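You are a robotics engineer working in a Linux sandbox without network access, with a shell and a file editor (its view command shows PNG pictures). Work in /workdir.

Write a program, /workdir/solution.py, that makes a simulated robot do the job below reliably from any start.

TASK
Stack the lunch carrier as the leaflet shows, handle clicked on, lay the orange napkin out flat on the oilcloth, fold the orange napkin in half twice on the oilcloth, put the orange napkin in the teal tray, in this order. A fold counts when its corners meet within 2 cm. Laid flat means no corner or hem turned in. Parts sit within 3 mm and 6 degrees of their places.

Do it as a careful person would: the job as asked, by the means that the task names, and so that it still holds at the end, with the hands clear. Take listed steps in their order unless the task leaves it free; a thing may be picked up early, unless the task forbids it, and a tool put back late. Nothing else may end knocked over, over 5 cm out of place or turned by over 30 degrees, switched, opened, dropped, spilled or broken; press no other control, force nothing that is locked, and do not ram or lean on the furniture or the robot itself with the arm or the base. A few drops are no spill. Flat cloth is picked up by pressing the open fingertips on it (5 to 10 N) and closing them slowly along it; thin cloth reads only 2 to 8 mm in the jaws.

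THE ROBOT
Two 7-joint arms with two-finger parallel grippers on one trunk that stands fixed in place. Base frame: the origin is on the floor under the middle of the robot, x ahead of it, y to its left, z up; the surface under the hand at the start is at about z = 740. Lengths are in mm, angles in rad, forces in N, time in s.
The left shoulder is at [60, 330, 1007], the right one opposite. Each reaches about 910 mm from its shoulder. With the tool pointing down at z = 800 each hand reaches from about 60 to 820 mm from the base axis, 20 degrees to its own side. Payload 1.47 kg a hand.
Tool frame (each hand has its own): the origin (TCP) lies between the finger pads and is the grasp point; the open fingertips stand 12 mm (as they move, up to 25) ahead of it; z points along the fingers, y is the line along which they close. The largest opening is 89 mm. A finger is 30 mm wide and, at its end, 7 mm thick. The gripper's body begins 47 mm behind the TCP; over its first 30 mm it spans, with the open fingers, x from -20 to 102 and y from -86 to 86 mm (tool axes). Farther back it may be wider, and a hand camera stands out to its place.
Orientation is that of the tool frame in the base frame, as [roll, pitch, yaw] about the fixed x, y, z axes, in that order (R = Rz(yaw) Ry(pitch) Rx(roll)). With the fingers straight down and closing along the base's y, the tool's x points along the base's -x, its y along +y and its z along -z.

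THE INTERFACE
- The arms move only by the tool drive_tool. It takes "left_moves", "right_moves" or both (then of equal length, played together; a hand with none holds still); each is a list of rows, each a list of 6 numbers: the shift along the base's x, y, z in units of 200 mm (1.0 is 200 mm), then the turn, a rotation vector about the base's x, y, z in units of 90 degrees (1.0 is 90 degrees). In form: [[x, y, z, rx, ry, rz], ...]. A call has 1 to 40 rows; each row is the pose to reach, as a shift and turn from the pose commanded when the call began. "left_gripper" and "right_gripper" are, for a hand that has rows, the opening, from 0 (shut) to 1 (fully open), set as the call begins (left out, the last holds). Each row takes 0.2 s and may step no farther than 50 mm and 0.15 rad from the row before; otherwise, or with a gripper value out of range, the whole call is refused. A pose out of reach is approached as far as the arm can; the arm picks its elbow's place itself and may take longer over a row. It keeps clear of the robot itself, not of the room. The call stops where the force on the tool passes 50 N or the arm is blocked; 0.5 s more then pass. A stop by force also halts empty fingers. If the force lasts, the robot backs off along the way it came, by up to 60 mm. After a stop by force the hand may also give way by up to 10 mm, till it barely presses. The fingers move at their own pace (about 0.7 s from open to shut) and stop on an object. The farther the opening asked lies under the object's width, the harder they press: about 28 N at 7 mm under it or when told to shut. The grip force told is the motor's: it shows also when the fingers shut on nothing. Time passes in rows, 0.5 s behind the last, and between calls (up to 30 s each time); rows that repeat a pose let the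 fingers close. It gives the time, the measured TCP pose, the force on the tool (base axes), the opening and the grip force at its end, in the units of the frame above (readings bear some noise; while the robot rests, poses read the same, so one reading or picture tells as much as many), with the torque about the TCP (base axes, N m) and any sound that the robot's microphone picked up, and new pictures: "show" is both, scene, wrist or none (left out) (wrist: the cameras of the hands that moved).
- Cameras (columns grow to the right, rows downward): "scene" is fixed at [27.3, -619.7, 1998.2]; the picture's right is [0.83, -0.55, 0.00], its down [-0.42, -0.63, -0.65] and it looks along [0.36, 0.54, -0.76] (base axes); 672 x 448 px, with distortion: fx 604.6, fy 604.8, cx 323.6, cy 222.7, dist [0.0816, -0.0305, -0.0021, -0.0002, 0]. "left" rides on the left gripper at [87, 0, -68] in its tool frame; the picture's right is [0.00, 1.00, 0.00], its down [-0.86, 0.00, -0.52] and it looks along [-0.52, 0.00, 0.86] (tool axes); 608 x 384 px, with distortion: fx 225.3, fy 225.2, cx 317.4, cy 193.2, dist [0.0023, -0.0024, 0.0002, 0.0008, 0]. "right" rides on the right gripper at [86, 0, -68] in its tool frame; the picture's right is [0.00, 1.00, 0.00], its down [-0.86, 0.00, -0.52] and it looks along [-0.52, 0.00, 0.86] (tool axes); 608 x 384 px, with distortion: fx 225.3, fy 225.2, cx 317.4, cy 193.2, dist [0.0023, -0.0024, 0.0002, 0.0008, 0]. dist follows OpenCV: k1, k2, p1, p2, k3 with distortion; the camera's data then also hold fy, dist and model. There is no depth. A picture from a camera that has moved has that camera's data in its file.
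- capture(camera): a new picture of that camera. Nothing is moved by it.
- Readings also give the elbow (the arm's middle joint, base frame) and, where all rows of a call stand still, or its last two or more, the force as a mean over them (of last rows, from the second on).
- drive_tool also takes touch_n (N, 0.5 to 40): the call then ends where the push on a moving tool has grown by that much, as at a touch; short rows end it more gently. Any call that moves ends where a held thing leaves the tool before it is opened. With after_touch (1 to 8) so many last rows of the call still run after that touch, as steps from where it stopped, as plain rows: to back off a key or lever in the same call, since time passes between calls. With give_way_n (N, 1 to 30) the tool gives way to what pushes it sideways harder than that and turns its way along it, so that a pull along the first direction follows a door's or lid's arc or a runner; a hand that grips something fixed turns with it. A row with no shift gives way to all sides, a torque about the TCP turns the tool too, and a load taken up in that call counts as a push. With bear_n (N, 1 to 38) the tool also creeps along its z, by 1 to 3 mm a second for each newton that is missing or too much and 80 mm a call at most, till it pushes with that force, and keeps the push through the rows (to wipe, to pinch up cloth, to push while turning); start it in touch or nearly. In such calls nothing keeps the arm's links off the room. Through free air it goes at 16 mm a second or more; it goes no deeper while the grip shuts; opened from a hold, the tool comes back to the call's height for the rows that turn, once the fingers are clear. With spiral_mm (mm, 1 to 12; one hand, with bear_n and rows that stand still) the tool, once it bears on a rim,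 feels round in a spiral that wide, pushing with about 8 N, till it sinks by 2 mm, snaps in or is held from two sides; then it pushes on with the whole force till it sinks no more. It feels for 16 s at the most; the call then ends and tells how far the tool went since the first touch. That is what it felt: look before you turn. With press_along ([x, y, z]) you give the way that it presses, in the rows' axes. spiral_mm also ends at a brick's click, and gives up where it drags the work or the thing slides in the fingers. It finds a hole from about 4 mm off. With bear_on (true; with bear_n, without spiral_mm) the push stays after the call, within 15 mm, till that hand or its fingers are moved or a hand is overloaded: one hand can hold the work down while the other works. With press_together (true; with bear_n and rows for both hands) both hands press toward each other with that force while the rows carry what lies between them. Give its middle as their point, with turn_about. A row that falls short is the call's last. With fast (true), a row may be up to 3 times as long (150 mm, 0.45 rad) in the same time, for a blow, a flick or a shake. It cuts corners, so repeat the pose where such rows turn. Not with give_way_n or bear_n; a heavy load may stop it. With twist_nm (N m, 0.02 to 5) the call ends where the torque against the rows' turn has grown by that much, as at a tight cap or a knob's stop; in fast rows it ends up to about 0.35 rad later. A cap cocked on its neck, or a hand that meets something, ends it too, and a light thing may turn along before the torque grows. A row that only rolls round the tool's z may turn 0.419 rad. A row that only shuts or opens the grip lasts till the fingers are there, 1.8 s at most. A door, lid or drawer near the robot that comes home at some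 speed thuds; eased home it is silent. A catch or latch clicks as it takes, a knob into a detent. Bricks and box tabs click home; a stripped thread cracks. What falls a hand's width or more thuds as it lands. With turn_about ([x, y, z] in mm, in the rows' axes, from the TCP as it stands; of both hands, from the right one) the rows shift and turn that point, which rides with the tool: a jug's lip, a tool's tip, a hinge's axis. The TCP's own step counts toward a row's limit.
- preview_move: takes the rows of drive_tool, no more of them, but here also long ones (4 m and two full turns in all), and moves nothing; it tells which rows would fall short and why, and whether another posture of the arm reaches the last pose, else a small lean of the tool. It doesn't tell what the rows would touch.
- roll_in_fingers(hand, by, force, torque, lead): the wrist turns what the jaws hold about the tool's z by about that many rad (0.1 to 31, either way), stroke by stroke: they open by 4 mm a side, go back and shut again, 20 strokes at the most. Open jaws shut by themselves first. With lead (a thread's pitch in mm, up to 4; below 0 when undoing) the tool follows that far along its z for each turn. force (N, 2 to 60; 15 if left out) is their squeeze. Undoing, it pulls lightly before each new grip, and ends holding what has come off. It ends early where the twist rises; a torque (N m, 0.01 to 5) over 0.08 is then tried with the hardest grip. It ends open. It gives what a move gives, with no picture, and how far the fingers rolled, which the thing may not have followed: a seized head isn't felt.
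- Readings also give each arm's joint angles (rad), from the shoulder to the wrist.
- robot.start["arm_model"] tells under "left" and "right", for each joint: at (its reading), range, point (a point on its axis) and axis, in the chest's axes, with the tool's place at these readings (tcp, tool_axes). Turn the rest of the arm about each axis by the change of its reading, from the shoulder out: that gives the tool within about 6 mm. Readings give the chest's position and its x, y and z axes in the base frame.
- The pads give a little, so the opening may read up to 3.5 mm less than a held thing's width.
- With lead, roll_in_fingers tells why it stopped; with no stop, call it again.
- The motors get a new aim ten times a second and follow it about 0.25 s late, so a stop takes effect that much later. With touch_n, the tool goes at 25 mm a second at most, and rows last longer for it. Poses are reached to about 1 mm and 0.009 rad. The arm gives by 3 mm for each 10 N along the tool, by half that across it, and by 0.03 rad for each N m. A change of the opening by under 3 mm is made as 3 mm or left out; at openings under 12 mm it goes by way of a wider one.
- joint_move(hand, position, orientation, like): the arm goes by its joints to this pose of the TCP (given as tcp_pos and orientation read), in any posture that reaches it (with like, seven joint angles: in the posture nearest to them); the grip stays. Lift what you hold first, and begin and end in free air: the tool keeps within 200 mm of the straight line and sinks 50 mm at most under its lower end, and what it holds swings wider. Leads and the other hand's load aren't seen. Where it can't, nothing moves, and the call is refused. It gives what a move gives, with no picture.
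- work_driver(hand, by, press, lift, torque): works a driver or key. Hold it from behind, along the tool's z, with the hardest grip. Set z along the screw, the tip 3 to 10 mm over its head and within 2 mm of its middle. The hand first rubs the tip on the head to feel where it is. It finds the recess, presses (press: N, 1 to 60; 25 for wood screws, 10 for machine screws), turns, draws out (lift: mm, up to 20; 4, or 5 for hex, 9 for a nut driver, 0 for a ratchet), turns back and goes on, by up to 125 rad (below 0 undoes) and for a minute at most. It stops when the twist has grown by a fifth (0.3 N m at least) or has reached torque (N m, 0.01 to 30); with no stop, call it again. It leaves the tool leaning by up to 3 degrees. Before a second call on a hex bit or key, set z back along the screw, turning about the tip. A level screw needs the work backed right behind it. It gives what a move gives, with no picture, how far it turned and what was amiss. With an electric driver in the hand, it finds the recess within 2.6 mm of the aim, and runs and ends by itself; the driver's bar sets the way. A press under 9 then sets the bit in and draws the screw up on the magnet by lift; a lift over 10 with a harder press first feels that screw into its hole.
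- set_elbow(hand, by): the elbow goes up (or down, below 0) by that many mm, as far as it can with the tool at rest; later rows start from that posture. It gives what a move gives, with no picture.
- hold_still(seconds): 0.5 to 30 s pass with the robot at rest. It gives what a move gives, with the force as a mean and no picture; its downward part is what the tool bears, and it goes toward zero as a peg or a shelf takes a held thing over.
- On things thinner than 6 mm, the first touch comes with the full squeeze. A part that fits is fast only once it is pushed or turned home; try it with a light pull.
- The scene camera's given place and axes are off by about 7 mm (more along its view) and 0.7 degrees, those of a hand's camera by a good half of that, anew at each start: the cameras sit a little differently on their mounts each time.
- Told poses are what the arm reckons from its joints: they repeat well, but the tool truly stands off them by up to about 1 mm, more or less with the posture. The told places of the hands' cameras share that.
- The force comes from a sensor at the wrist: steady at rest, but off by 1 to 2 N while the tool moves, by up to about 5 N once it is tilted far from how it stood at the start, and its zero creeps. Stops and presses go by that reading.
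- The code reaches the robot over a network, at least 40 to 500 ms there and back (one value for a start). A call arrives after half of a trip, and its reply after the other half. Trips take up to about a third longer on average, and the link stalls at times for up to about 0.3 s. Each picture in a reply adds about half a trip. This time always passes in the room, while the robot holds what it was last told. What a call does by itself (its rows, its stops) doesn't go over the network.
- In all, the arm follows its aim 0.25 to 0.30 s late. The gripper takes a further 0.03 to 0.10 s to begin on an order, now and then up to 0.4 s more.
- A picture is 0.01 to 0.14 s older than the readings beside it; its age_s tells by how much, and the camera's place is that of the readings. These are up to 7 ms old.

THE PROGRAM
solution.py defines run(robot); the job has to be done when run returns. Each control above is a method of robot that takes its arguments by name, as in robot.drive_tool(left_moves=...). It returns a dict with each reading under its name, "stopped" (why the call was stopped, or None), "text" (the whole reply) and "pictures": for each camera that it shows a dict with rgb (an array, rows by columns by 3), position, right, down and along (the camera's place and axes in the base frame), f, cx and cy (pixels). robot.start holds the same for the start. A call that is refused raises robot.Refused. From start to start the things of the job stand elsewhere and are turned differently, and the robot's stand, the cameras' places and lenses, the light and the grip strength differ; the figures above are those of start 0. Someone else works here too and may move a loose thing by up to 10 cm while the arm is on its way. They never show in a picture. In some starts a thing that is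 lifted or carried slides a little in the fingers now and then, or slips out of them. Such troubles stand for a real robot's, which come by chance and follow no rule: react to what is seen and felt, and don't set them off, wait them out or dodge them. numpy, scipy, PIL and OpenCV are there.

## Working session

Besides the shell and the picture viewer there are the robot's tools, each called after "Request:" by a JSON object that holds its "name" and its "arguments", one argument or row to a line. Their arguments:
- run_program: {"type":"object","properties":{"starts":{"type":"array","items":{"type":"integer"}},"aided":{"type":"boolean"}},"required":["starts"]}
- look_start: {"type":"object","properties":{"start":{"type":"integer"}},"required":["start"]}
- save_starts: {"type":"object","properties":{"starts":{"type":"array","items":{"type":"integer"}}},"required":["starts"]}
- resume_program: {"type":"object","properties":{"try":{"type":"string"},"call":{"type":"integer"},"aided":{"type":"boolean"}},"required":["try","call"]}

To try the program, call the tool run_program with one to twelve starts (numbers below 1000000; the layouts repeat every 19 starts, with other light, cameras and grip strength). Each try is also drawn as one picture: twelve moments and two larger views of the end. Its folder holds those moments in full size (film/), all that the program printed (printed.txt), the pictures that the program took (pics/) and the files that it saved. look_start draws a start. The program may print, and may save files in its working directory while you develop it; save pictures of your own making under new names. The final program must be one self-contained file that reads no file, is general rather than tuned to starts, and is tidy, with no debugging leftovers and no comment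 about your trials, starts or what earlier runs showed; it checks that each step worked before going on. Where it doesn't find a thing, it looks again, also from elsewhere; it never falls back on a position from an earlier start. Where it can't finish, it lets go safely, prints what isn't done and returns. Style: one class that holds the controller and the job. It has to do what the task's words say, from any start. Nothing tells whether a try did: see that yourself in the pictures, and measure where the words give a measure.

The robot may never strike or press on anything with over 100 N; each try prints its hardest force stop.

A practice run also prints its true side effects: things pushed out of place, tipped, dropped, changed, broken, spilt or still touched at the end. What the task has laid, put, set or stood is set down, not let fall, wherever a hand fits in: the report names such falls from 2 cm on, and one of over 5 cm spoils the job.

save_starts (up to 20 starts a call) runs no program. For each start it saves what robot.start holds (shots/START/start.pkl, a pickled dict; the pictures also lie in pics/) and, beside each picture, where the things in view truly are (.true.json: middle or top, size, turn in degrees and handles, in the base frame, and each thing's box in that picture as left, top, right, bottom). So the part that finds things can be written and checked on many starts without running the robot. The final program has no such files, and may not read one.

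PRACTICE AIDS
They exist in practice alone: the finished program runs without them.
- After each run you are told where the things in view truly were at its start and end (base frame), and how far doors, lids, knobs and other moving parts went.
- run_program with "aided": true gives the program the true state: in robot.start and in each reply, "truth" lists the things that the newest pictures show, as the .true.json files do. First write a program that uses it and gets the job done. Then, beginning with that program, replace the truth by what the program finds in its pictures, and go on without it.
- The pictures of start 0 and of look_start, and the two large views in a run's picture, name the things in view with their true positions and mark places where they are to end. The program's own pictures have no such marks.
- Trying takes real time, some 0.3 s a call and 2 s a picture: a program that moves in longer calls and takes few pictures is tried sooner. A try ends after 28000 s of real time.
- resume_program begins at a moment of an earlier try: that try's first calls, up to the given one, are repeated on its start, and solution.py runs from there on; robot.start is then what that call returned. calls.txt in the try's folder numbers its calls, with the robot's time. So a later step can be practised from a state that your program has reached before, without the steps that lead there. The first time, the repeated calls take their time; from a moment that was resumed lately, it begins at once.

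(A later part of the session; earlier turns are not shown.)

```bash
cd /workdir; cat src/70_handling.py
```

```text
    # ---------------------------------------------------------------- planning how to lay cloth

    def obstacles(self):
        """The posts of the carrier, and of the tray's rim."""
        sides = [box_corners(np.linspace(-1, 1, 16), (-1, 1), [0]) @ turn(UP, angle) for angle in (0, 90)]
        rim = apply(self.tray, (TRAY_HALF - 3) * np.vstack(sides))
        return np.vstack([self.posts(), [(x, y, 4, TABLE + TRAY_HEIGHT) for x, y, _ in rim]])

    def links(self, hand, pose, rise=0.0):
        """Points along the middle of an arm, from the gripper's body to near the elbow.

        Rise is how far the forearm goes from the lowest (0) to the highest (1) that it can be.
        """
        wrist = self.wrist(hand, pose)
        back = SHOULDER[hand] - wrist
        bend = np.arccos(min((FOREARM ** 2 + back @ back - (ARM_LENGTH - FOREARM) ** 2) / (2 * FOREARM * norm(back)), 1))
        forearm = turn(np.cross(back, UP), rise * np.degrees(bend)) @ unit(back)
        bulge = WRIST_BULGE * np.sign(SHOULDER[hand][1]) * unit(np.cross(back, pose[1][:, 2]))
        return np.vstack([pose[0] - np.outer((150, 200, TOOL_LENGTH), pose[1][:, 2]),
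                          wrist + np.outer(range(0, 300, 40), forearm), wrist + bulge + np.outer((0, 45, 90, 130), forearm)])

    def is_clear(self, hand, pose, gap, posts):
        """Whether an arm can take a pose, and then stays off the posts, and its camera off the table."""
        near = posts[norm(posts[:, :2] - pose[0][:2]) < 260]
        return (self.spare_reach(hand, pose) > 8 and self.spare_twist(hand, pose) > 14 and self.wrist(hand, pose)[0] > 190
                and apply(pose, (103, 0, -47))[2] > TABLE + 22 and self.room(self.links(hand, pose), posts) > 54
                and (not len(near) or self.clearance(pose, gap, near) > 6))

    def are_apart(self, left, right, gap):
        """Whether the two arms stay off each other at these poses."""
        if norm(self.links(LEFT, left, 1)[:, None] - self.links(RIGHT, right)).min() < 130:
            return False
        boxes, points = self.hand_model(gap)
        own = np.vstack([apply(chain(inverse(a), b), points) for a, b in ((left, right), (right, left))])[:, None]
        return norm(own - np.clip(own, boxes.min(-1), boxes.max(-1))).min() > 20

    @staticmethod
    def tilt(pose):
        """The way that a tool's top leans, as long as the sine of the lean."""
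        return at_height(-pose[1][:, 2], 0)

    def stance(self, hand, aim, posts, wish=0, other=None):
        """The pose for an aim whose tilt is nearest to a wished one; None if there is none.

        An aim has a point for the fingertips, the camera's yaw, the place along the fingertips' edge that holds the
        cloth (None: their lowest), and a slide if the fingers are to open or close on the table there.
        """
        rubbing = aim.slide is not None
        sides = aim.yaw + np.arange(0, 360, 180 if rubbing else 30)
        tilts = [0 * X] + [np.sin(np.radians(lean)) * toward(side) for lean in range(5, 46, 5) for side in sides]
        gap, upright = (aim.opening + 6) * rubbing, facing(aim.yaw)
        for tilt in sorted(tilts, key=lambda tilt: norm(tilt - wish)):
            rotation = turn(np.cross(UP, tilt), np.degrees(np.arcsin(norm(tilt)))) @ upright
            edge = self.low_edge(rotation) if aim.edge is None else aim.edge
            pose = (aim.point - at_height(edge * rotation[:, 0], -FINGER_HALF_WIDTH * abs(rotation[2, 0]))
                    - self.tip_length(0) * rotation[:, 2], rotation)
            if (self.is_clear(hand, pose, gap, posts) and (not other or self.are_apart(pose, other, gap))
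                    and (not rubbing or self.is_clear(hand, shifted(pose, aim.slide), gap, posts))):
                return pose
        return None

    @staticmethod
    def low_edge(rotation):
        """Where along its x the fingertips of a tool touch the table first."""
        return -FINGER_HALF_WIDTH * np.clip(4 * rotation[2, 0], -1, 1)

    def stances(self, aims, posts, wishes):
        """A stance for each hand that has an aim, tilted as nearly as may be as wished; None if there are none."""
        def misfit(poses):
            return max(norm(self.tilt(pose) - wishes[hand]) for hand, pose in poses.items())

        alone = {hand: self.stance(hand, aim, posts, wishes[hand]) for hand, aim in aims.items()}
        if len(aims) == 1 or not all(alone.values()):
            return alone if all(alone.values()) else None
        options, away = [], unit(aims[RIGHT].point - aims[LEFT].point) - Y
        for share in (0, 0.1, 0.25, 0.5):
            right = self.stance(RIGHT, aims[RIGHT], posts, self.tilt(alone[RIGHT]) + share * unit(away))
            left = self.stance(LEFT, aims[LEFT], posts, wishes[LEFT], right)
            options += [{LEFT: left, RIGHT: right}] if left else []
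            if left and misfit({LEFT: left}) < misfit({RIGHT: right}) + 0.1:
                break
        return min(options, key=misfit, default=None)

    @staticmethod
    def lay_paths(end, way, drop, lip):
        """Paths for the fingertips, from where the napkin hangs free to just short of their end.

        With no heading to lay it toward, it is let down before the table and drawn over the edge, which keeps it taut.
        They stay high enough for a lip of cloth that hangs ahead of them.
        """
        top, low = drop + HEADROOM, 14 + lip
        if way is None:
            brink = vec(TABLE_EDGE - 60, end[1], TABLE + max(low, 25))
            return [[*np.linspace(at_height(brink, TABLE + top), brink, 3), *np.linspace(brink, end + (-20, 0, low), 5)[1:]]]
        return [[end - (20 + (1 - along) * (drop * (1 + spare / 3) - 20)) * toward(way)
                 + (top - (along + spare * (down - along)) * (top - low)) * UP for along, down in LAY_PATH]
                for spare in (1, 0.6, 0.2)]

    def plan_lay(self, grips, end, way, drop, span=0.0, swing=0.0, ironing=True):
        """Poses to pinch the napkin, hang it up and lay it down toward a heading; None if there are none.

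        The fingertips end so far apart (span) round a place (end), and the napkin hangs down from them by drop.
        A single hand turns by swing on the way; two hands turn till they stand side by side.
        Ironing is to open the fingers on the cloth at the end, which strokes the pinches out.
        """
        posts, first = self.obstacles(), np.mean([grip.held for grip in grips.values()], 0)
        if RIGHT in grips:
            swing = wrap(90 - heading(grips[LEFT].held - first))
        lip = max(grip.lip for grip in grips.values())
        offsets = {LEFT: span / 2 * Y, RIGHT: -span / 2 * Y}
        back = {hand: ironing * turn(UP, swing) @ (grip.point - grip.held) for hand, grip in grips.items()}

        def aims(middle, share=1, slides=None):
            return {hand: SimpleNamespace(point=middle + turn(UP, (share - 1) * swing) @ offsets[hand], edge=edges[hand],
                                          yaw=yaws[hand] + share * swing, slide=slides and slides[hand],
                                          opening=grips[hand].opening if ironing else PINCH_GAP) for hand in grips}

        def between(start, stop, route):
            """Stances for steps of (middle, share of the swing), which tilt over from one stance to another."""
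            found = []
            for step, share in zip(route, np.linspace(0, 1, len(route))):
                found.append(self.stances(aims(*step), posts, {
                    hand: (1 - share) * self.tilt(start[hand]) + share * self.tilt(stop[hand]) for hand in grips}))
                if not found[-1]:
                    return None
            return found

        for yaws, pinch in self.pinch_options(grips, posts):
            edges = {hand: self.low_edge(pose[1]) for hand, pose in pinch.items()}
            rest = None
            for path in self.lay_paths(end, way, drop, lip):
                rise = [(first + (path[0] - first) * (share, share, min(0.5 + 2 * share, 1)), share)
                        for share in np.linspace(0, 1, 3 + int(abs(swing) / 30))]
                fall = [(point, 1) for point in path]
                twists = [[(aim.yaw - heading(aim.point - SHOULDER[hand])) % 360 for hand, aim in aims(*step).items()]
                          for step in rise + fall]
                if abs(np.diff(twists, axis=0)).max() > 180:
                    continue
                rest = rest or self.stances(aims(end + 5 * UP, slides=back), posts,
                                            {hand: self.tilt(pinch[hand]) / 2 for hand in grips})
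                if not rest:
                    break
                hang = self.stances(aims(path[0]), posts, {hand: self.tilt(rest[hand]) / 2 for hand in grips})
                lay = hang and between(hang, rest, fall)
                lift = lay and between(pinch, hang, rise)
                if lift:
                    brush = {hand: shifted(pose, 4 * UP - (20 + self.brush * lip) * toward(way or 0)) for hand, pose in rest.items()}
                    return SimpleNamespace(grips=grips, pinch=pinch, lift=lift, lay=lay[1:], landing=[brush, rest], back=ironing and back, stretch=0, tent=False,
                                           end=end, middle=end - min(drop / 2, 140) * toward(way or 0),
                                           pace=dict(step=30) if way is None else dict(step=145, fast=True))
        return None

    def pinch_options(self, grips, posts):
        """The ways to turn the cameras for some pinches, as (yaws, stances); those that lean least come first."""
        options = []
        for sides in product((90, -90), repeat=len(grips)):
            yaws = {hand: grips[hand].angle + side for hand, side in zip(grips, sides)}
            pinch = self.stances({hand: SimpleNamespace(point=grip.point, yaw=yaws[hand], edge=None, slide=grip.held - grip.point,
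                                                        opening=grip.opening)
                                  for hand, grip in grips.items()}, posts, dict.fromkeys(grips, 0))
            options += [(yaws, pinch)] if pinch else []
        return sorted(options, key=lambda option: sum(norm(self.tilt(pose)) for pose in option[1].values()))

    # ---------------------------------------------------------------- handling cloth

    def follow_steps(self, steps, **options):
        """Lead the hands through a list of stances; returns whether they got to the last."""
        stopped = self.move_both({hand: [step[hand] for step in steps] for hand in steps[0]}, **options)
        return not stopped and all(self.error(hand, pose) < 25 for hand, pose in steps[-1].items())

    def raised(self, poses, rises):
        return [{hand: self.within_reach(hand, shifted(pose, rise * UP)) for hand, pose in poses.items()} for rise in rises]

    def touch_down(self, poses, opening):
        """Bring the open fingertips down on the cloth, side by side."""
        steps = self.raised(poses, (240, 180, 120, 70, 22))
        for hand in sorted(poses):
            self.travel(hand, steps[0][hand], steps[0][hand][0][2], gap=opening)
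        if not self.follow_steps(steps[1:], step=35, rest=1):
            raise RuntimeError("the hands can't get down to the napkin")
        for hand, pose in poses.items():
            self.move(hand, shifted(pose, -8 * UP), touch_n=3, step=10)

    def rub(self, slides, start, stop, force):
        """Press the fingertips on the table and take them slowly from one opening to another, while the hands slide."""
        def press(gap, share, rows):
            return self.drive(**{hand + "_moves": [[*(share * slide / 200), 0, 0, 0]] * rows for hand, slide in slides.items()},
                              **{hand + "_gripper": gap / FULL_GAP for hand in slides}, bear_n=force, press_along=[0, 0, -1])

        for rows in (2, 5, 5, 5):
            if press(start, 0, rows):
                raise RuntimeError("the fingertips can't press on the napkin")
            if min(self.force(hand)[2] for hand in slides) > 0.6 * force:
                break
        way = max(abs(stop - start), *map(norm, slides.values()))
        gaps = np.linspace(start, stop, max(round(way / 13), 1) + 1)[1:]
        for gap in gaps:
            press(gap, 1 / len(gaps), 2)

    def release(self, hands, opening):
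        """Open the fingers on the cloth and lift them off."""
        poses = {hand: self.pose(hand) for hand in hands}
        self.follow_steps([poses], gaps=dict.fromkeys(hands, opening + 4), rest=1)
        self.follow_steps(self.raised(poses, np.linspace(0, max(SAFE_HEIGHT - poses[LEFT][0][2], 0), 6)[1:]))

    def draw_taut(self, plan):
        """Move the left hand aside till the hanging napkin pulls, and keep it so far out for the rest of a plan."""
        start = self.pose(LEFT)
        self.shift(LEFT, plan.stretch * Y, touch_n=3, step=15)
        gain = (self.pose(LEFT)[0] - start[0]) * Y - 10 * Y
        self.move(LEFT, shifted(start, gain))
        for step in plan.lay + plan.landing:
            step[LEFT] = shifted(step[LEFT], gain)

    def catch_tent(self):
        """The left hand pinches two layers where a fold joins them and raises a tent; the right one closes on that."""
        self.shift(RIGHT, self.hover * UP, gap=self.wide)
        self.rub({LEFT: 0 * X}, PINCH_GAP, 0, 6)
        self.shift(LEFT, self.tent * UP, step=10, rest=3)
        self.peek()
        for gap in (40, 20, 0):
            self.set_gap(RIGHT, gap)

    def lay(self, plan):
        """Carry out a plan: pinch the napkin, hang it up, lay it down, smooth the pinches out and let go."""
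        slides = {hand: grip.held - grip.point for hand, grip in plan.grips.items()}
        opening = plan.grips[LEFT].opening
        if RIGHT not in plan.grips:
            self.clear_for(LEFT)
        try:
            self.touch_down(plan.pinch, opening)
            if plan.tent:
                self.catch_tent()
            else:
                self.rub(slides, opening, 0, 6)
            missed = [grip.point for hand, grip in plan.grips.items() if not 1.1 < self.gap(hand) < 30]
            self.misses = missed and self.misses + missed
            if missed:
                self.rub({hand: -slide for hand, slide in slides.items()}, 0, opening + 2, 3)
                raise RuntimeError("the fingers didn't get a good hold of the napkin")
            hung = self.follow_steps(plan.lift, step=35, rest=8)
            if hung and plan.stretch:
                self.draw_taut(plan)
            laid = hung and self.follow_steps(plan.lay, rest=1, **plan.pace)
            if not self.follow_steps(plan.landing, step=12 if laid else 30, rest=1) or not laid:
                raise RuntimeError("the napkin couldn't be laid down as planned")
            if plan.back:
                self.rub(plan.back, 0, opening + 2, 3)
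            else:
                opening = PINCH_GAP
        finally:
            self.release(plan.grips, opening)
```

```bash
cd /workdir; cat src/80_napkin.py src/90_run.py
```

```text
    # ---------------------------------------------------------------- finding the napkin and the tray

    def look_down(self, target, height=1075):
        """A picture from the left hand, straight above a place."""
        self.clear_for(LEFT)
        return self.look_at(LEFT, at_height(target, TABLE) - (height - 670) / 3 * X, height, facing(180, 17), gap=0)

    def find_tray(self):
        for x, y in ((150, 300), (0, 400), (150, 100), (-50, 200)):
            spots, colours, seen = self.top_view(self.look_down(self.oilcloth[0] + (x, y, 0)), TABLE + TRAY_HEIGHT)
            red, blue, _ = self.tints(colours)
            for blob in self.blobs(seen & (red < -0.45) & (abs(blue) < 0.25), 6000):
                middle, size, angle = cv2.minAreaRect(spots[blob][:, :2].astype(np.float32))
                if abs(np.subtract(size, 2 * TRAY_HALF)).max() < 14:
                    self.tray = vec(*middle, TABLE), turn(UP, wrap(angle, 90))
                    return
        raise RuntimeError("the tray wasn't found")

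    def see_napkin(self):
        """Look at the whole napkin from above."""
        places = [self.oilcloth[0] + (x, y, 0) for x, y in ((-80, 300), (-20, 20), (-100, 450), (-100, -200))]
        for target in ([] if self.napkin is None else [self.napkin]) + places:
            for height in (1100, 1110, 1150):
                cloth = self.cloth_in(self.look_down(target, height))
                if not cloth:
                    break
                target = self.napkin = (cloth.outline.min(0) + cloth.outline.max(0)) / 2
                if cloth.whole or height == 1150:
                    return cloth
        raise RuntimeError("the napkin wasn't found")

    # ---------------------------------------------------------------- spreading the napkin

    @staticmethod
    def grip(point, closing, opening=PINCH_GAP, sliding=True, depth=0.0):
        """A pinch at a point so deep inside the napkin's edge, of which a lip will hang down.

        A hand that slides along its closing direction keeps the finger on that side in place.
        """
        point = at_height(point, TABLE)
        return SimpleNamespace(point=point, angle=heading(closing), opening=opening, lip=max(depth + 8 - opening / 2, 0),
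                               held=point + sliding * opening / 2 * unit(closing))

    def is_sound(self, cloth, grip):
        """Whether both fingers would come down on cloth, and not where a pinch has just failed."""
        return (grip.point[0] > TABLE_EDGE + 28 and all(norm(grip.point - miss) > 12 for miss in self.misses)
                and self.cover(cloth, grip.point + np.outer((-23, 0, 23), toward(grip.angle))).min() > 0.5)

    def hem_grip(self, hem, mark, slant):
        """A pinch so far along a hem that closes across it (slant 0), or along it (90) or against it (-90)."""
        before, point, after = (vec(*(np.interp(mark + k, hem.marks, values) for values in hem.points.T)) for k in (-30, 0, 30))
        inward = np.cross(UP, unit(after - before))
        depth = 13 if slant else self.deep
        grip = self.grip(point + depth * inward, turn(UP, -slant) @ inward, depth=depth)
        grip.mark, grip.depth = mark + (grip.held - grip.point) @ unit(after - before), (grip.held - point) @ inward
        return grip

    def tip_grips(self, cloth):
        """Pinches at the points where the napkin's outline stands out, the sharpest first."""
        angles, inward = self.bends(cloth)
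        tips = np.nonzero((angles == ndimage.minimum_filter(angles, 15, mode="wrap")) & (angles < 175))[0]
        options = [[self.grip(cloth.outline[k] + depth * inward[k], inward[k], depth=depth) for depth in (38, 54)]
                   for k in tips[np.argsort(angles[tips])]]
        return [grip for grips in options for grip in [grip for grip in grips if self.is_sound(cloth, grip)][:1]]

    def hem_holds(self, cloth):
        """Pairs of pinches on a hem, the most promising first.

        Sense is 1 if the napkin keeps its side up when it is laid away from the robot, and -1 if toward it.
        """
        holds = []
        for hem in self.hems(cloth):
            length, sense = hem.marks[-1], 1 if abs(wrap(heading(hem.along) - 52)) < 83 else -1
            merit = 60 * hem.true + 30 * sense + 40 * self.chance.random()
            if self.last_held is not None and norm(hem.points.mean(0) - self.last_held) < 70:
                merit -= 60
            for a, b, slant_a, slant_b in product(*2 * [(30, 45, 70, 105, 140)], *2 * [(0, 90)]):
                if length - a - b > 95 + (slant_a + slant_b) / 3:
                    grips = self.hem_grip(hem, a, slant_a), self.hem_grip(hem, length - b, -slant_b)
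                    corners = hem.corners[0] and a < 50, hem.corners[1] and b < 50
                    if all(self.is_sound(cloth, grip) for grip in grips):
                        holds.append(SimpleNamespace(
                            merit=merit + (length - a - b) * (0.5 + hem.true / 2) + 50 * sum(corners) - (slant_a + slant_b) / 2,
                            grips=dict(zip((RIGHT, LEFT), grips[::sense])), sense=sense,
                            outboard=np.where(corners, (a, b), 45)[::sense][0],
                            kind=f"hem{sense:+d} {length:.0f}/{hem.true:.1f} c{sum(corners)} {a},{b} {slant_a},{slant_b} d{self.deep}"))
        return sorted(holds, key=lambda hold: -hold.merit)

    def beside_carrier(self, x, room, limits):
        """A place so far ahead of the oilcloth's middle and so far left of the carrier, within limits on either side."""
        posts = self.posts()
        return self.oilcloth[0] + (x, np.clip((posts[:, 1] + posts[:, 2]).max() + room - self.oilcloth[0][1], *limits), 0)

    def plan_hem_lay(self, hold):
        """Plan a lay by two pinches on a hem that leaves the napkin as near to the oilcloth's middle as the arms allow."""
        right, left = hold.grips[RIGHT], hold.grips[LEFT]
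        span, depth = abs(left.mark - right.mark) - 2, (left.depth + right.depth) / 2
        lays = [(1, x) for x in (-20, -45, -62, -78, -110)]
        if hold.sense < 0 and not self.flip:
            lays = [(-1, -20), (-1, -45)] + lays
        for sense, x in lays:
            end = self.beside_carrier(x, 205, (-15, 28)) + (sense * (NAPKIN / 2 - depth), hold.outboard + (span - NAPKIN) / 2, 0)
            plan = self.plan_lay(hold.grips, end, None if sense > 0 else 180, NAPKIN - depth + 20, span, ironing=sense == hold.sense)
            if plan:
                self.kind = self.kind[:5] + 'F' * (sense != hold.sense) + f'{x}' + self.kind[5:]
                return plan
        return None

    def plan_tip_lay(self, grips):
        """Plan a lay by any two pinches, which are drawn apart while the napkin hangs."""
        span, posts = norm(grips[0].held - grips[1].held), self.obstacles()
        end = at_height((TABLE_EDGE + 215, self.beside_carrier(0, 85, (-150, -90))[1] + span / 2), TABLE)
        for right, left in sorted((grips, grips[::-1]), key=lambda pair: norm(pair[0].point - SHOULDER[RIGHT])):
            plan = abs(wrap(heading(left.point - right.point) - 70)) < 100 and self.plan_lay(
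                {RIGHT: right, LEFT: left}, end, None, 280, span)
            if plan:
                plan.stretch = max(330 - span, 0)
                if all(self.is_clear(LEFT, shifted(plan.landing[-1][LEFT], (30, share * plan.stretch, 0)), PINCH_GAP, posts)
                       for share in (0.5, 1)):
                    return plan
        return None

    def spreading_plans(self, cloth):
        """Ways to open the napkin further, the most promising first; None stands for one that can't be done."""
        posts, tips = self.obstacles(), self.tip_grips(cloth)

        @lru_cache(None)
        def right_can(x, y, angle):
            return bool(self.pinch_options({RIGHT: self.grip((x, y), toward(angle))}, posts))

        if self.stalls < 3:
            holds = (hold for hold in self.hem_holds(cloth) if hold.merit > 110)
            for hold in islice((hold for hold in holds if right_can(*hold.grips[RIGHT].point[:2], hold.grips[RIGHT].angle)), 20):
                self.kind = hold.kind
                yield self.plan_hem_lay(hold)
            for grips in sorted(combinations(tips, 2), key=lambda pair: 60 * self.chance.random() - norm(pair[0].held - pair[1].held)):
                if 130 < norm(grips[0].held - grips[1].held) < 320 and any(right_can(*grip.point[:2], grip.angle) for grip in grips):
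                    self.kind = f"pair {norm(grips[0].held - grips[1].held):.0f}"
                    yield self.plan_tip_lay(grips)
        self.stalls, self.widest = 0, 0
        depths = ndimage.distance_transform_edt(cloth.mask)
        middle = cloth.spots[np.unravel_index(depths.argmax(), depths.shape)]
        for grip in tips[:max(3 - len(self.misses), 0)] + [self.grip(middle, toward(180 * self.chance.random()))] + tips:
            self.kind = "single"
            yield self.plan_lay({LEFT: grip}, at_height((430, self.beside_carrier(0, 85, (-130, -90))[1]), TABLE),
                                -90 + 20 * self.chance.random(), 390)

    def open_further(self, cloth):
        """Hang the napkin up and lay it down once."""
        share = 4 * cloth.mask.sum() / NAPKIN ** 2
        self.stalls = 0 if share > min(self.widest + 0.04, 0.75) else self.stalls + 1
        self.widest = max(self.widest, share)
        self.lay_by(self.spreading_plans(cloth))

    def lay_by(self, plans):
        """Carry out the first of some plans that can be done."""
        plan = next(filter(None, plans), None)
        if not plan:
            raise RuntimeError("the hands can't get at the napkin")
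        self.lay(plan)
        self.napkin, self.last_held = plan.middle, plan.end

    def slide(self, middle, by, reach):
        """Press the open fingertips on the napkin, so far (reach) ahead of its middle, and draw it along the table."""
        grip = self.grip(middle + reach * unit(by), np.cross(UP, by), 76, sliding=False)
        grip.held = grip.point + by
        options = self.pinch_options({LEFT: grip}, self.obstacles())
        if not options:
            raise RuntimeError("the left hand can't get at the napkin")
        try:
            self.touch_down(options[0][1], grip.opening)
            self.rub({LEFT: by}, grip.opening, grip.opening, 4)
        finally:
            self.release([LEFT], grip.opening)
        self.napkin = middle + by

    # ---------------------------------------------------------------- folding the napkin

    def fold_first(self, sheet):
        """Lift the flat napkin by the ends of its middle line, and lay it down double."""
        lines = []
        for axis in (0, 1):
            share = 0.5 + (sheet.margins[axis] - sheet.margins[axis + 2]) / 2 / PLAID_PITCH
            line = (1 - share) * sheet.middles.take(3, axis) + share * sheet.middles.take(4, axis)
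            lines.append([line[0] + sheet.margins[3 - axis] * unit(line[0] - line[2]),
                          line[-1] + sheet.margins[1 - axis] * unit(line[-1] - line[-3])])
        right, left = sorted(max(lines, key=lambda ends: abs(ends[0] - ends[1])[1]), key=lambda end: end[1])
        along = unit(left - right)
        plans = (self.plan_lay({RIGHT: self.grip(right + inset * along, np.cross(UP, along), sliding=False),
                                LEFT: self.grip(left - inset * along, np.cross(UP, along), sliding=False)},
                               self.beside_carrier(x, 215, (0, 25)), None, NAPKIN / 2, norm(left - right) - 2 * inset - 2,
                               ironing=False)
                 for inset in (22, 40, 60) for x in (30, -20))
        self.lay_by(plans)

    def fold_second(self, corners):
        """Lift the half-folded napkin by the ends of its short middle line, and lay it down double."""
        middles = (corners + np.roll(corners, -1, 0)) / 2
        hems, fold = sorted(min((middles[::2], middles[1::2]), key=lambda ends: norm(ends[0] - ends[1])), key=lambda end: end[0])
        along = unit(fold - hems)
        grips = {RIGHT: self.grip(hems + self.inset * along, np.cross(UP, along), sliding=False),
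                 LEFT: self.grip(fold - self.aside * along, np.cross(UP, along), sliding=False)}
        plan = self.plan_lay(grips, self.beside_carrier(10, 215, (0, 25)), None, NAPKIN / 2, norm(grips[LEFT].point - grips[RIGHT].point),
                             ironing=False)
        if plan:
            plan.tent = True
        self.lay_by([plan])

    @staticmethod
    def corners(cloth):
        """The corners of the four-sided figure that fits the napkin's outline, anticlockwise."""
        points = cloth.outline[:, :2]
        corners = cv2.boxPoints(cv2.minAreaRect(points.astype(np.float32)))
        for _ in range(3):
            lines = []
            for a, b in zip(corners, np.roll(corners, -1, 0)):
                along, across = ((points - a) @ turn(UP, heading(b - a))[:2, :2]).T
                own = points[(abs(along / norm(b - a) - 0.5) < 0.42) & (abs(across) < 30)]
                vx, vy, x, y = cv2.fitLine(own.astype(np.float32), cv2.DIST_HUBER, 0, 0.01, 0.01).ravel()
                lines.append((-vy, vx, vy * x - vx * y))
            crossings = np.cross(np.roll(lines, 1, 0), lines)
            corners = crossings[:, :2] / crossings[:, 2:]
        return np.column_stack([corners, np.full(4, TABLE)])

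    def put_in_tray(self, corners):
        """Carry the folded napkin by its last fold, where a pinch takes all of its layers, and lay it in the tray."""
        fold = max((corners + np.roll(corners, -1, 0)) / 2, key=lambda middle: middle[0])
        if self.tray_corner:
            fold = max(corners, key=lambda corner: corner @ toward(-45))
        inward = unit(corners.mean(0) - fold)
        grip = self.grip(fold + (self.tray_gap / 2 + self.tray_inset) * inward, inward, self.tray_gap, depth=self.tray_gap / 2 + 2)
        ways = sorted(heading(self.tray[1][:, 0]) + np.arange(0, 360, 90) + 45 * self.tray_corner, key=lambda way: abs(wrap(way - 30)))
        plan = next(filter(None, (self.plan_lay({LEFT: grip}, self.tray[0] + (norm(grip.held - corners.mean(0)) + 5) * toward(way) + TRAY_FLOOR * UP,
                                   way, 150, swing=wrap(way - heading(-inward)), ironing=self.tray_inset > 0) for way in ways)), None)
        if plan:
            plan.pace = dict(step=25)
        self.lay_by([plan])

    # ---------------------------------------------------------------- the job

    def attempt(self, step):
        """Run a step and return its result; after trouble, say so and return None."""
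        try:
            return step()
        except (RuntimeError, self.robot.Refused) as trouble:
            print("Trouble:", trouble)
            return None

    def achieve(self, lack, step, done, tries=5):
        """Repeat a step till a check shows that it worked; lack says what isn't done otherwise."""
        for _ in range(tries):
            self.attempt(step)
            self.free_hands()
            if self.attempt(done):
                return
        raise RuntimeError(lack)

    def free_hands(self):
        for hand in 2 * list(OTHER):
            if self.held[hand]:
                self.attempt(lambda: self.put_back(hand))
```

```bash
cd /workdir; cat src/60_cloth.py; cat x_par.py; cat x_f2.py; cat build.py; cat dev.py
```

```text
    # ---------------------------------------------------------------- seeing the napkin

    def on_oilcloth(self, points, margin=0.0):
        return (abs(apply(inverse(self.oilcloth), points)[..., :2]) < OILCLOTH_HALF - margin).all(-1)

    def cloth_in(self, view, z=TABLE + 2):
        """The napkin in a picture, as a mask over a level, with its outline; None if it isn't there."""
        spots, colours, seen = self.top_view(view, z)
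        red, blue, _ = self.tints(colours)
        seen &= spots[..., 0] > TABLE_EDGE - 4
        # This mix of tints is the same on the napkin's orange and on its pale stripes, and lower on the table.
        plaid = 0.39 * np.exp(red) + 0.61 * np.exp(blue)
        wood = seen & (red > 0.08) & (red < 0.36) & (blue > -0.62) & (blue < -0.28)
        if not wood.any():
            return None
        plaid -= np.median(plaid[wood])
        orange = ndimage.binary_opening(seen & (plaid > 0.03) & (plaid < 0.2) & (red > np.median(red[wood]) + 0.21))
        if orange.sum() < 200:
            return None
        apart = 2 * ndimage.distance_transform_edt(~orange)
        bare = seen & (apart > 20) & self.on_oilcloth(spots, 2)
        nearest = tuple(ndimage.distance_transform_edt(~bare, return_distances=False, return_indices=True))
        ground = np.minimum(ndimage.median_filter(plaid, 9)[nearest], 0) * self.on_oilcloth(spots, 2)
        mask = seen & (apart < 24) & (plaid < 0.25) & (orange | (plaid > (ground + np.median(plaid[orange])) / 2))
        mask = ndimage.binary_opening(ndimage.binary_fill_holes(ndimage.binary_closing(mask)), np.ones((5, 5)))
        for blob in self.blobs(mask, 1000):
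            if 0.12 < orange[blob].mean() < 0.8:
                blob = ndimage.binary_fill_holes(ndimage.binary_dilation(blob, mask=plaid > ground / 2 + 0.04))
                border = max(cv2.findContours(blob.astype(np.uint8), cv2.RETR_EXTERNAL, cv2.CHAIN_APPROX_NONE)[0], key=len)
                hidden = ndimage.binary_dilation(blob, iterations=3) & ~seen & (spots[..., 0] > TABLE_EDGE)
                return SimpleNamespace(spots=spots, mask=blob, red=red, whole=not hidden.any(),
                                       outline=spots[border[:, 0, 1], border[:, 0, 0]])
        return None

    def cover(self, cloth, points):
        """How much of each of these points the napkin covers, from 0 to 1."""
        return self.pick(cloth.mask.astype(np.float32), (points - cloth.spots[0, 0])[..., 1::-1] / 2)

    @staticmethod
    def bends(cloth, reach=36):
        """For each point of the outline: the angle that the cloth fills there, and the way into it."""
        offsets = grid(*[np.arange(-reach, reach + 1, 2)] * 2, 0)
        disc = (norm(offsets) <= reach) & (norm(offsets) > reach / 3)
        cells = tuple(np.round((cloth.outline - cloth.spots[0, 0]) / 2).astype(int).T[:2])
        sums = [cv2.filter2D(cloth.mask.astype(np.float32), -1, disc * weight, borderType=cv2.BORDER_CONSTANT)[cells]
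                for weight in (360 / disc.sum(), *np.moveaxis(offsets, -1, 0))]
        return sums[0], unit(np.column_stack(sums[1:]))

    @staticmethod
    def squares(cloth):
        """The plaid's orange squares that show about whole, as (middle, heading of a side, area)."""
        def blur(values, sigma):
            return ndimage.gaussian_filter(values * cloth.mask, sigma)

        rise = cloth.red - blur(cloth.red, 9) / np.maximum(blur(1.0, 9), 1e-3)
        along_x, along_y = np.gradient(cloth.red)
        grain = blur((along_x + 1j * along_y) ** 4 / (along_x ** 2 + along_y ** 2 + 1e-4), 4)
        labels, count = ndimage.label(ndimage.binary_opening(cloth.mask & (rise > 0), np.ones((3, 3))))
        found = []
        for label in range(1, count + 1):
            own = labels == label
            points, angle = cloth.spots[own], np.degrees(np.angle(grain[own].sum())) / 4
            sides = np.sqrt(12) * (points @ turn(UP, angle)).std(0)[:2]
            if 14 < sides.min() and sides.max() < 34 and 4 * len(points) > 330:
                found.append((points.mean(0), angle, 4.0 * len(points)))
        return found

    def facets(self, cloth):
        """Stretches of unbroken plaid, the largest first: each maps (column, row) to a square."""
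        left, facets = sorted(self.squares(cloth), key=lambda square: abs(square[2] - SQUARE ** 2)), []
        while left:
            facet, queue = {(0, 0): left.pop(0)}, [(0, 0)]
            for i, k in queue:
                middle, angle, _ = facet[i, k]
                for quarter, key in enumerate(((i + 1, k), (i, k + 1), (i - 1, k), (i, k - 1))):
                    for n, (other, own, area) in enumerate(left):
                        change = wrap(own - angle, 90)
                        along, across = ((other - middle) @ turn(UP, angle + change / 2 + 90 * quarter))[:2]
                        if key not in facet and abs(change) < 20 and 24 < along < 47 and abs(across) < 9:
                            facet[key] = other, angle + change, area
                            queue.append(key)
                            del left[n]
                            break
            facets.append(facet)
        return sorted(facets, key=len, reverse=True)

    def margin(self, cloth, square, quarter):
        """How far a straight edge of the napkin runs from a square's middle on one side; nan if none is near."""
        out, side = turn(UP, square[1] + 90 * quarter).T[:2]
        depths = self.cover(cloth, square[0] + grid(np.arange(0.5, 40), (-8, 0, 8), 0) @ [out, side, UP]).sum(0)
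        return depths.mean() if np.ptp(depths) < 6 and 10 < depths.mean() < 30 else np.nan

    def follow(self, cloth, point, along, inward):
        """The point up to which the napkin's edge runs on straight from a point of it."""
        line = point + np.arange(0, 240, 3)[:, None] * along
        straight = (self.cover(cloth, line + 8 * inward) > 0.5) & (self.cover(cloth, line - 10 * inward) < 0.5)
        return line[max(int(np.cumprod(straight).sum()), 1) - 1] + 1.5 * along

    def hems(self, cloth):
        """The edges of the napkin that run along its plaid; a fold may look like one.

        Each has points with the cloth to their left, their distances from the first one, the share of it that has
        a hem's margin, and how many of its ends are corners.
        """
        hems = []
        for facet, quarter in product(self.facets(cloth), range(4)):
            rows = {}
            for key, square in facet.items():
                margin = self.margin(cloth, square, quarter)
                if margin > 0:
                    out = toward(square[1] + 90 * quarter)
                    rows.setdefault(key[quarter % 2], []).append((square[0] + margin * out, out, margin))
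            for row in (row for row in rows.values() if len(row) > 1):
                along = np.cross(UP, unit(sum(out for _, out, _ in row)))
                points = np.array(sorted((point for point, _, _ in row), key=lambda point: point @ along))
                ends = []
                for near, sense in ((points[:3][::-1], 1), (points[-3:], -1)):
                    way = unit(near[-1] - near[0])
                    ends.append(self.follow(cloth, near[-1], way, sense * np.cross(way, UP)))
                points = np.vstack([ends[0], points, ends[1]])
                marks = np.r_[0, np.cumsum(norm(np.diff(points, axis=0)))]
                true = (abs(vec(*(margin for _, _, margin in row))[:, None] - HEM_MARGINS) < 3.5).sum(0).max()
                hems.append(SimpleNamespace(points=points, marks=marks, along=along, true=min(true * PLAID_PITCH / marks[-1], 1)))
        for hem in hems:
            hem.corners = [any(abs(hem.along @ other.along) < 0.4 and norm(hem.points[end] - other.points[-1 - end]) < 36
                               for other in hems) for end in (0, -1)]
        return hems

    def sheet(self, cloth):
        """The napkin as a whole sheet, if all of its plaid shows; else None.

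        It has the squares' middles, the margins of its last and first row and column, and its flaw: by how much
        its worst hem, corner or pair of squares falls short.
        """
        facet = next(iter(self.facets(cloth)), {})
        if len(facet) != SQUARES ** 2 or (np.ptp(list(facet), axis=0) != SQUARES - 1).any():
            return None
        keys = np.array(sorted(facet)).reshape(SQUARES, SQUARES, 2)
        middles = np.array([[facet[tuple(key)][0] for key in row] for row in keys])
        seen = np.nan_to_num([[self.margin(cloth, facet[tuple(key)], quarter) for key in side]
                              for quarter, side in enumerate((keys[-1], keys[:, -1], keys[0], keys[:, 0]))])
        margins = HEM_MARGINS[(np.median(seen, 1) > np.roll(np.median(seen, 1), 2)).astype(int)]
        flaws = [(margins[:, None] - seen).max()]
        flaws += [PLAID_PITCH - norm(np.diff(middles, axis=axis)).min() - 2 for axis in (0, 1)]
        for quarter in range(4):
            block = np.rot90(middles, -quarter)[-2:, -2:]
            outs = unit(block[1, 1] - block[(0, 1), (1, 0)])
            corner = block[1, 1] + margins[[quarter, (quarter + 1) % 4]] @ outs
            flaws.append(38 - self.cover(cloth, corner - np.outer(np.arange(-9.5, 40), unit(outs.sum(0)))).sum())
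        return SimpleNamespace(middles=middles, margins=margins, flaw=max(flaws))
def run(robot):
    j=Dev(robot); j.loud=False
    rng=np.random.default_rng(int(abs(robot.start['left_tcp_pos'][0]*1000+robot.start['right_tcp_pos'][1]*77)))
    j.calibrate(); j.guard(lambda:j.search(CARRIER),lambda:j.search(YELLOW),lambda:j.achieve('red',lambda:j.put_pot(RED),lambda:j.sits(RED),2))
    j.props(); j.parts.pop(RED); j.find_tray(); out=[]; n=0
    def worst(k):
        c=np.array(j.T['orange napkin']['own_corners']); return sorted(norm(a-b) for a,b in combinations(c,2))[k]
    def fold(tag,step,k):
        j.note=''; j.attempt(step); j.kind=tag; j.gaps_between(tag); out.append(f'{tag.split()[0]}:{worst(k):.0f}')
        c=j.see_napkin(); q=j.corners(c); j.log('QUAD',norm(q-np.roll(q,1,0)),'shot',j.count-1); return q,worst(k)
    def cycle():
        nonlocal n
        c=j.see_napkin(); s=j.sheet(c); share=4*c.mask.sum()/NAPKIN**2; j.note=''
        if s: j.log('SHEET',s.flaw,j.on_oilcloth(c.outline,-5).all(),'shot',j.count-1)
        flat=s and s.flaw<6.5; m=c.outline.mean(0)
        if flat and not j.on_oilcloth(c.outline,-3).all() or share>0.78 and c.outline[:,0].min()<TABLE_EDGE and j.kind!='slide':
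            j.kind='slide'; j.attempt(lambda:j.slide(m,j.beside_carrier(-22,205,(0,15))-at_height(m,TABLE) if flat else 40*X,90)); j.record(f'{n}s'); return
        if not flat:
            j.deep=(30,42,55)[rng.integers(3)]; j.flip=rng.random()<0.2
            j.attempt(lambda:j.open_further(c)); n+=1; j.record(f'{n}'); return
        out.append(f'flat@{n}'); n=0
        q,e=fold('f1',lambda:j.fold_first(s),1)
        if e>35: return
        j.ahead=(0,5)[rng.integers(2)]
        q,e=fold(f'f2 {j.ahead}',lambda:j.fold_second(q),5)
        if e>45: return
        j.find_tray()
        fold(f'tray',lambda:j.put_in_tray(q),5)
    while j.state['time_s']<900:
        try: cycle()
        except Exception as e:
            j.log('CRASH',traceback.format_exc()); out.append('crash '+repr(e)[:50]); break
    print(*out,n)
def run(robot):
    j=Dev(robot)
    for k,v in {**vars(LunchJob(robot)),**vars(j),**VAR}.items(): setattr(j,k,v)
    fs=j.follow_steps
    def corners(tag):
        j.scene(); c=np.array(j.T['orange napkin']['own_corners']); print(tag,(c-c.mean(0)).round().astype(int).tolist(),(c.mean(0)-j.pose(LEFT)[0]).round(),j.gap(LEFT),j.gap(RIGHT))
    def follow(steps,**o):
        r=fs(steps,**o)
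        if o.get('rest')==8 or o.get('step')==12: corners('hang' if o.get('rest')==8 else 'down')
        return r
    j.follow_steps=follow; j.peek=lambda:(j.look(RIGHT),j.look(LEFT),corners('tent'))
    c=j.see_napkin(); j.attempt(lambda:j.fold_second(j.corners(c))); print(j.gaps_between('f2'))
    c=j.see_napkin(); j.attempt(lambda:j.put_in_tray(j.corners(c))); print(j.gaps_between('tray')); j.look_down(j.tray[0],1050)
VAR=dict(aside=25,inset=25,hover=8,wide=66,tent=45,tray_gap=40,tray_inset=-14,tray_corner=False)
import glob,sys,pickle,base64
s=''.join(open(f).read() for f in sorted(glob.glob('src/*.py')))
open('job.py','w').write(s)
mem='MEM=None\n'
if len(sys.argv)>2:
    run,n=sys.argv[2],int(sys.argv[3]); sh=pickle.load(open(f'runs/{run}/shot_{n:03d}.pkl','rb'))
    mem='MEM=%r\n'%base64.b64encode(pickle.dumps((sh['memory'],sh['state'])))
    t=sh['state']['time_s']; print([l.strip() for l in open(f'runs/{run}/calls.txt') if 'capture' in l and 0<=float(l.split()[1])-t<3], sh['who'])
if len(sys.argv)>1: s+='\n'+open('dev.py').read()+mem+open(sys.argv[1]).read()
open('solution.py','w').write(s)

# ======================================================== development hooks
import pickle, time, traceback
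np.set_printoptions(precision=1, suppress=True, linewidth=170)
class Dev(LunchJob):
    count = 0
    def __init__(self, robot):
        super().__init__(robot); self.logf = open('log.txt', 'w'); self.T = {}; self.calls = 0; self.tag = ''
        self.note_truth(robot.start)
        if MEM:
            import base64
            m, st = pickle.loads(base64.b64decode(MEM)); vars(self).update(m); self.state = {**st, **robot.start}; self.count = 0
    def note_truth(self, r):
        self.T.update({t['name']: t for t in r.get('truth') or []})
    def log(self, *a):
        print(f"[{self.state['time_s']:.0f}]", *a, file=self.logf, flush=True)
    def memory(self):
        return {k: v for k, v in vars(self).items() if k not in ('robot', 'state', 'logf') and not callable(v)}
    def look(self, hand):
        r = self.robot.capture(camera=hand); self.note_truth(r); pic = r['pictures'][hand]
        who = '/'.join(f.name for f in traceback.extract_stack()[-4:-1])
        pickle.dump(dict(pic=pic, hand=hand, who=who, memory=self.memory(), truth=r.get('truth'), state={k: v for k, v in self.state.items() if k not in ('pictures', 'text', 'truth')}), open(f'shot_{self.count:03d}.pkl', 'wb'))
        self.log(f'LOOK {self.count:03d}', hand, who); self.count += 1
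        return self.make_view(hand, pic)
    def scene(self):
        r = self.robot.capture(camera='scene'); self.note_truth(r); return r
    def drive(self, **a):
        s = super().drive(**a); t = self.state
        who = '/'.join([f.name for f in traceback.extract_stack()[:-1] if f.name not in ('move', 'move_both', 'go', 'drive')][-2:])
        for h in (LEFT, RIGHT):
            if h + '_moves' in a:
                self.log(who, h[0], len(a[h + '_moves']), self.pose(h)[0], 'F', self.force(h), 'gap', self.gap(h), {k: v for k, v in a.items() if not k.endswith(('moves', 'gripper'))} or '', 'STOP ' + s.split('hand):')[-1][:60] if s else '', 'j', np.array(t[h + '_joint angles']))
        extra = [l for l in t['text'].splitlines() if not l.startswith(('time_s', 'left_', 'right_', 'chest', 'left joints allow', 'right joints allow', 'stopped in row'))]
        if extra: self.log('   text:', ' | '.join(extra)[:400])
        return s
    def gauge(self, hand, views, freedom=IN_PINCH):
        h = self.held[hand]; old = h.pose
        try: super().gauge(hand, views, freedom)
        finally:
            d = chain(inverse(old), h.pose); self.log('   gauge', h.name, d[0], np.degrees(Rotation.from_matrix(d[1]).as_rotvec()), 'support %.2f' % self.support(views, chain(self.pose(hand), h.pose), SHAPES[h.name], 2))
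    def spot(self, name, view):
        ok = super().spot(name, view); p = self.parts.get(name)
        self.log('   spot', name, ok, *((p[0], '%.1f' % heading(p[1][:, 0]), p[1][:, 2]) if ok else ()))
        return ok
    def tell(self, *names):
        for n in names:
            t = self.T.get(n); print(n, t and (t.get('centre'), t.get('yaw'), t.get('tilt'), t.get('foot_top_z')))
    def track(self, name, view, *a):
        ok = super().track(name, view, *a); p = self.parts[name]; v = self.past_load(view); o = self.shape_of(name)
        self.log('   track', name, ok, p[0], '%.1f' % heading(p[1][:, 0]), 'support %.2f seen %d/%d' % (self.support([v], p, o), self.trace(v, p, o)[3].sum(), len(o.edges)))
        return ok
    def guard(self, *steps):
        try:
            for step in steps: step()
        except RuntimeError as e:
            print('FAIL', e); self.log('FAIL', e)
    def nap(self, tag='', hand=None, say=True):
        if hand: self.look(hand)
        else: self.scene()
        t = self.T['orange napkin']; c = np.array(t['own_corners'])
        line = f"{tag} {c.astype(int).tolist()} open {t['lies_open']} top {t['top_z']:.0f} gaps {self.gap(LEFT)} {self.gap(RIGHT)}".replace(', ', ',')
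        self.log('NAP', line)
        if say: print(line)
        return c
    def cheat(self):
        self.scene(); self.oilcloth = vec(*self.T['oilcloth']['top']), np.eye(3)
    def props(self):
        """obstacles from the truth, as if the carrier were finished"""
        self.scene()
        for n, t in ((CARRIER, 'lunch carrier'), (RED, 'red lunch pot'), (YELLOW, 'yellow lunch pot')):
            self.parts[n] = at_height(self.T[t]['centre'], TABLE), turn(UP, self.T[t]['yaw'] + 180)
        self.stack = [CARRIER, RED, YELLOW, LID, HANDLE, SPOON]
    note = ''; kind = ''
    def rub(self, slides, start, stop, force):
        super().rub(slides, start, stop, force)
        if stop == 0: self.note += ''.join(f" {h[0]}{self.gap(h)}/{np.degrees(np.arcsin(norm(self.tilt(self.pose(h))))):.0f}" for h in slides)
    def record(self, tag):
        self.scene(); t = self.T['orange napkin']; c = np.array(t['own_corners'])
        self.log('REC', tag, '|', self.kind, '|', self.note, '| open', t['lies_open'], 'top %.0f' % t['top_z'], 'sides', norm(c - np.roll(c, -1, 0)).astype(int).tolist(), '| shot', self.count)
    def attempt(self, step):
        try: return step()
        except (RuntimeError, self.robot.Refused) as e:
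            self.note += ' !' + str(e)[:60]; self.log('TROUBLE', e)
            if self.loud: print('Trouble', e)
    loud = True
    def gaps_between(self, tag):
        self.scene(); t = self.T['orange napkin']; c = np.array(t['own_corners'])
        d = sorted(int(norm(a - b)) for a, b in combinations(c, 2))
        line = f"{tag} {self.note} d {d} top {t['top_z']:.0f} open {t['lies_open']} {(c - self.oilcloth[0]).astype(int).tolist()}".replace(', ', ',')
        self.log('FOLD', line); self.note = ''; return line
```

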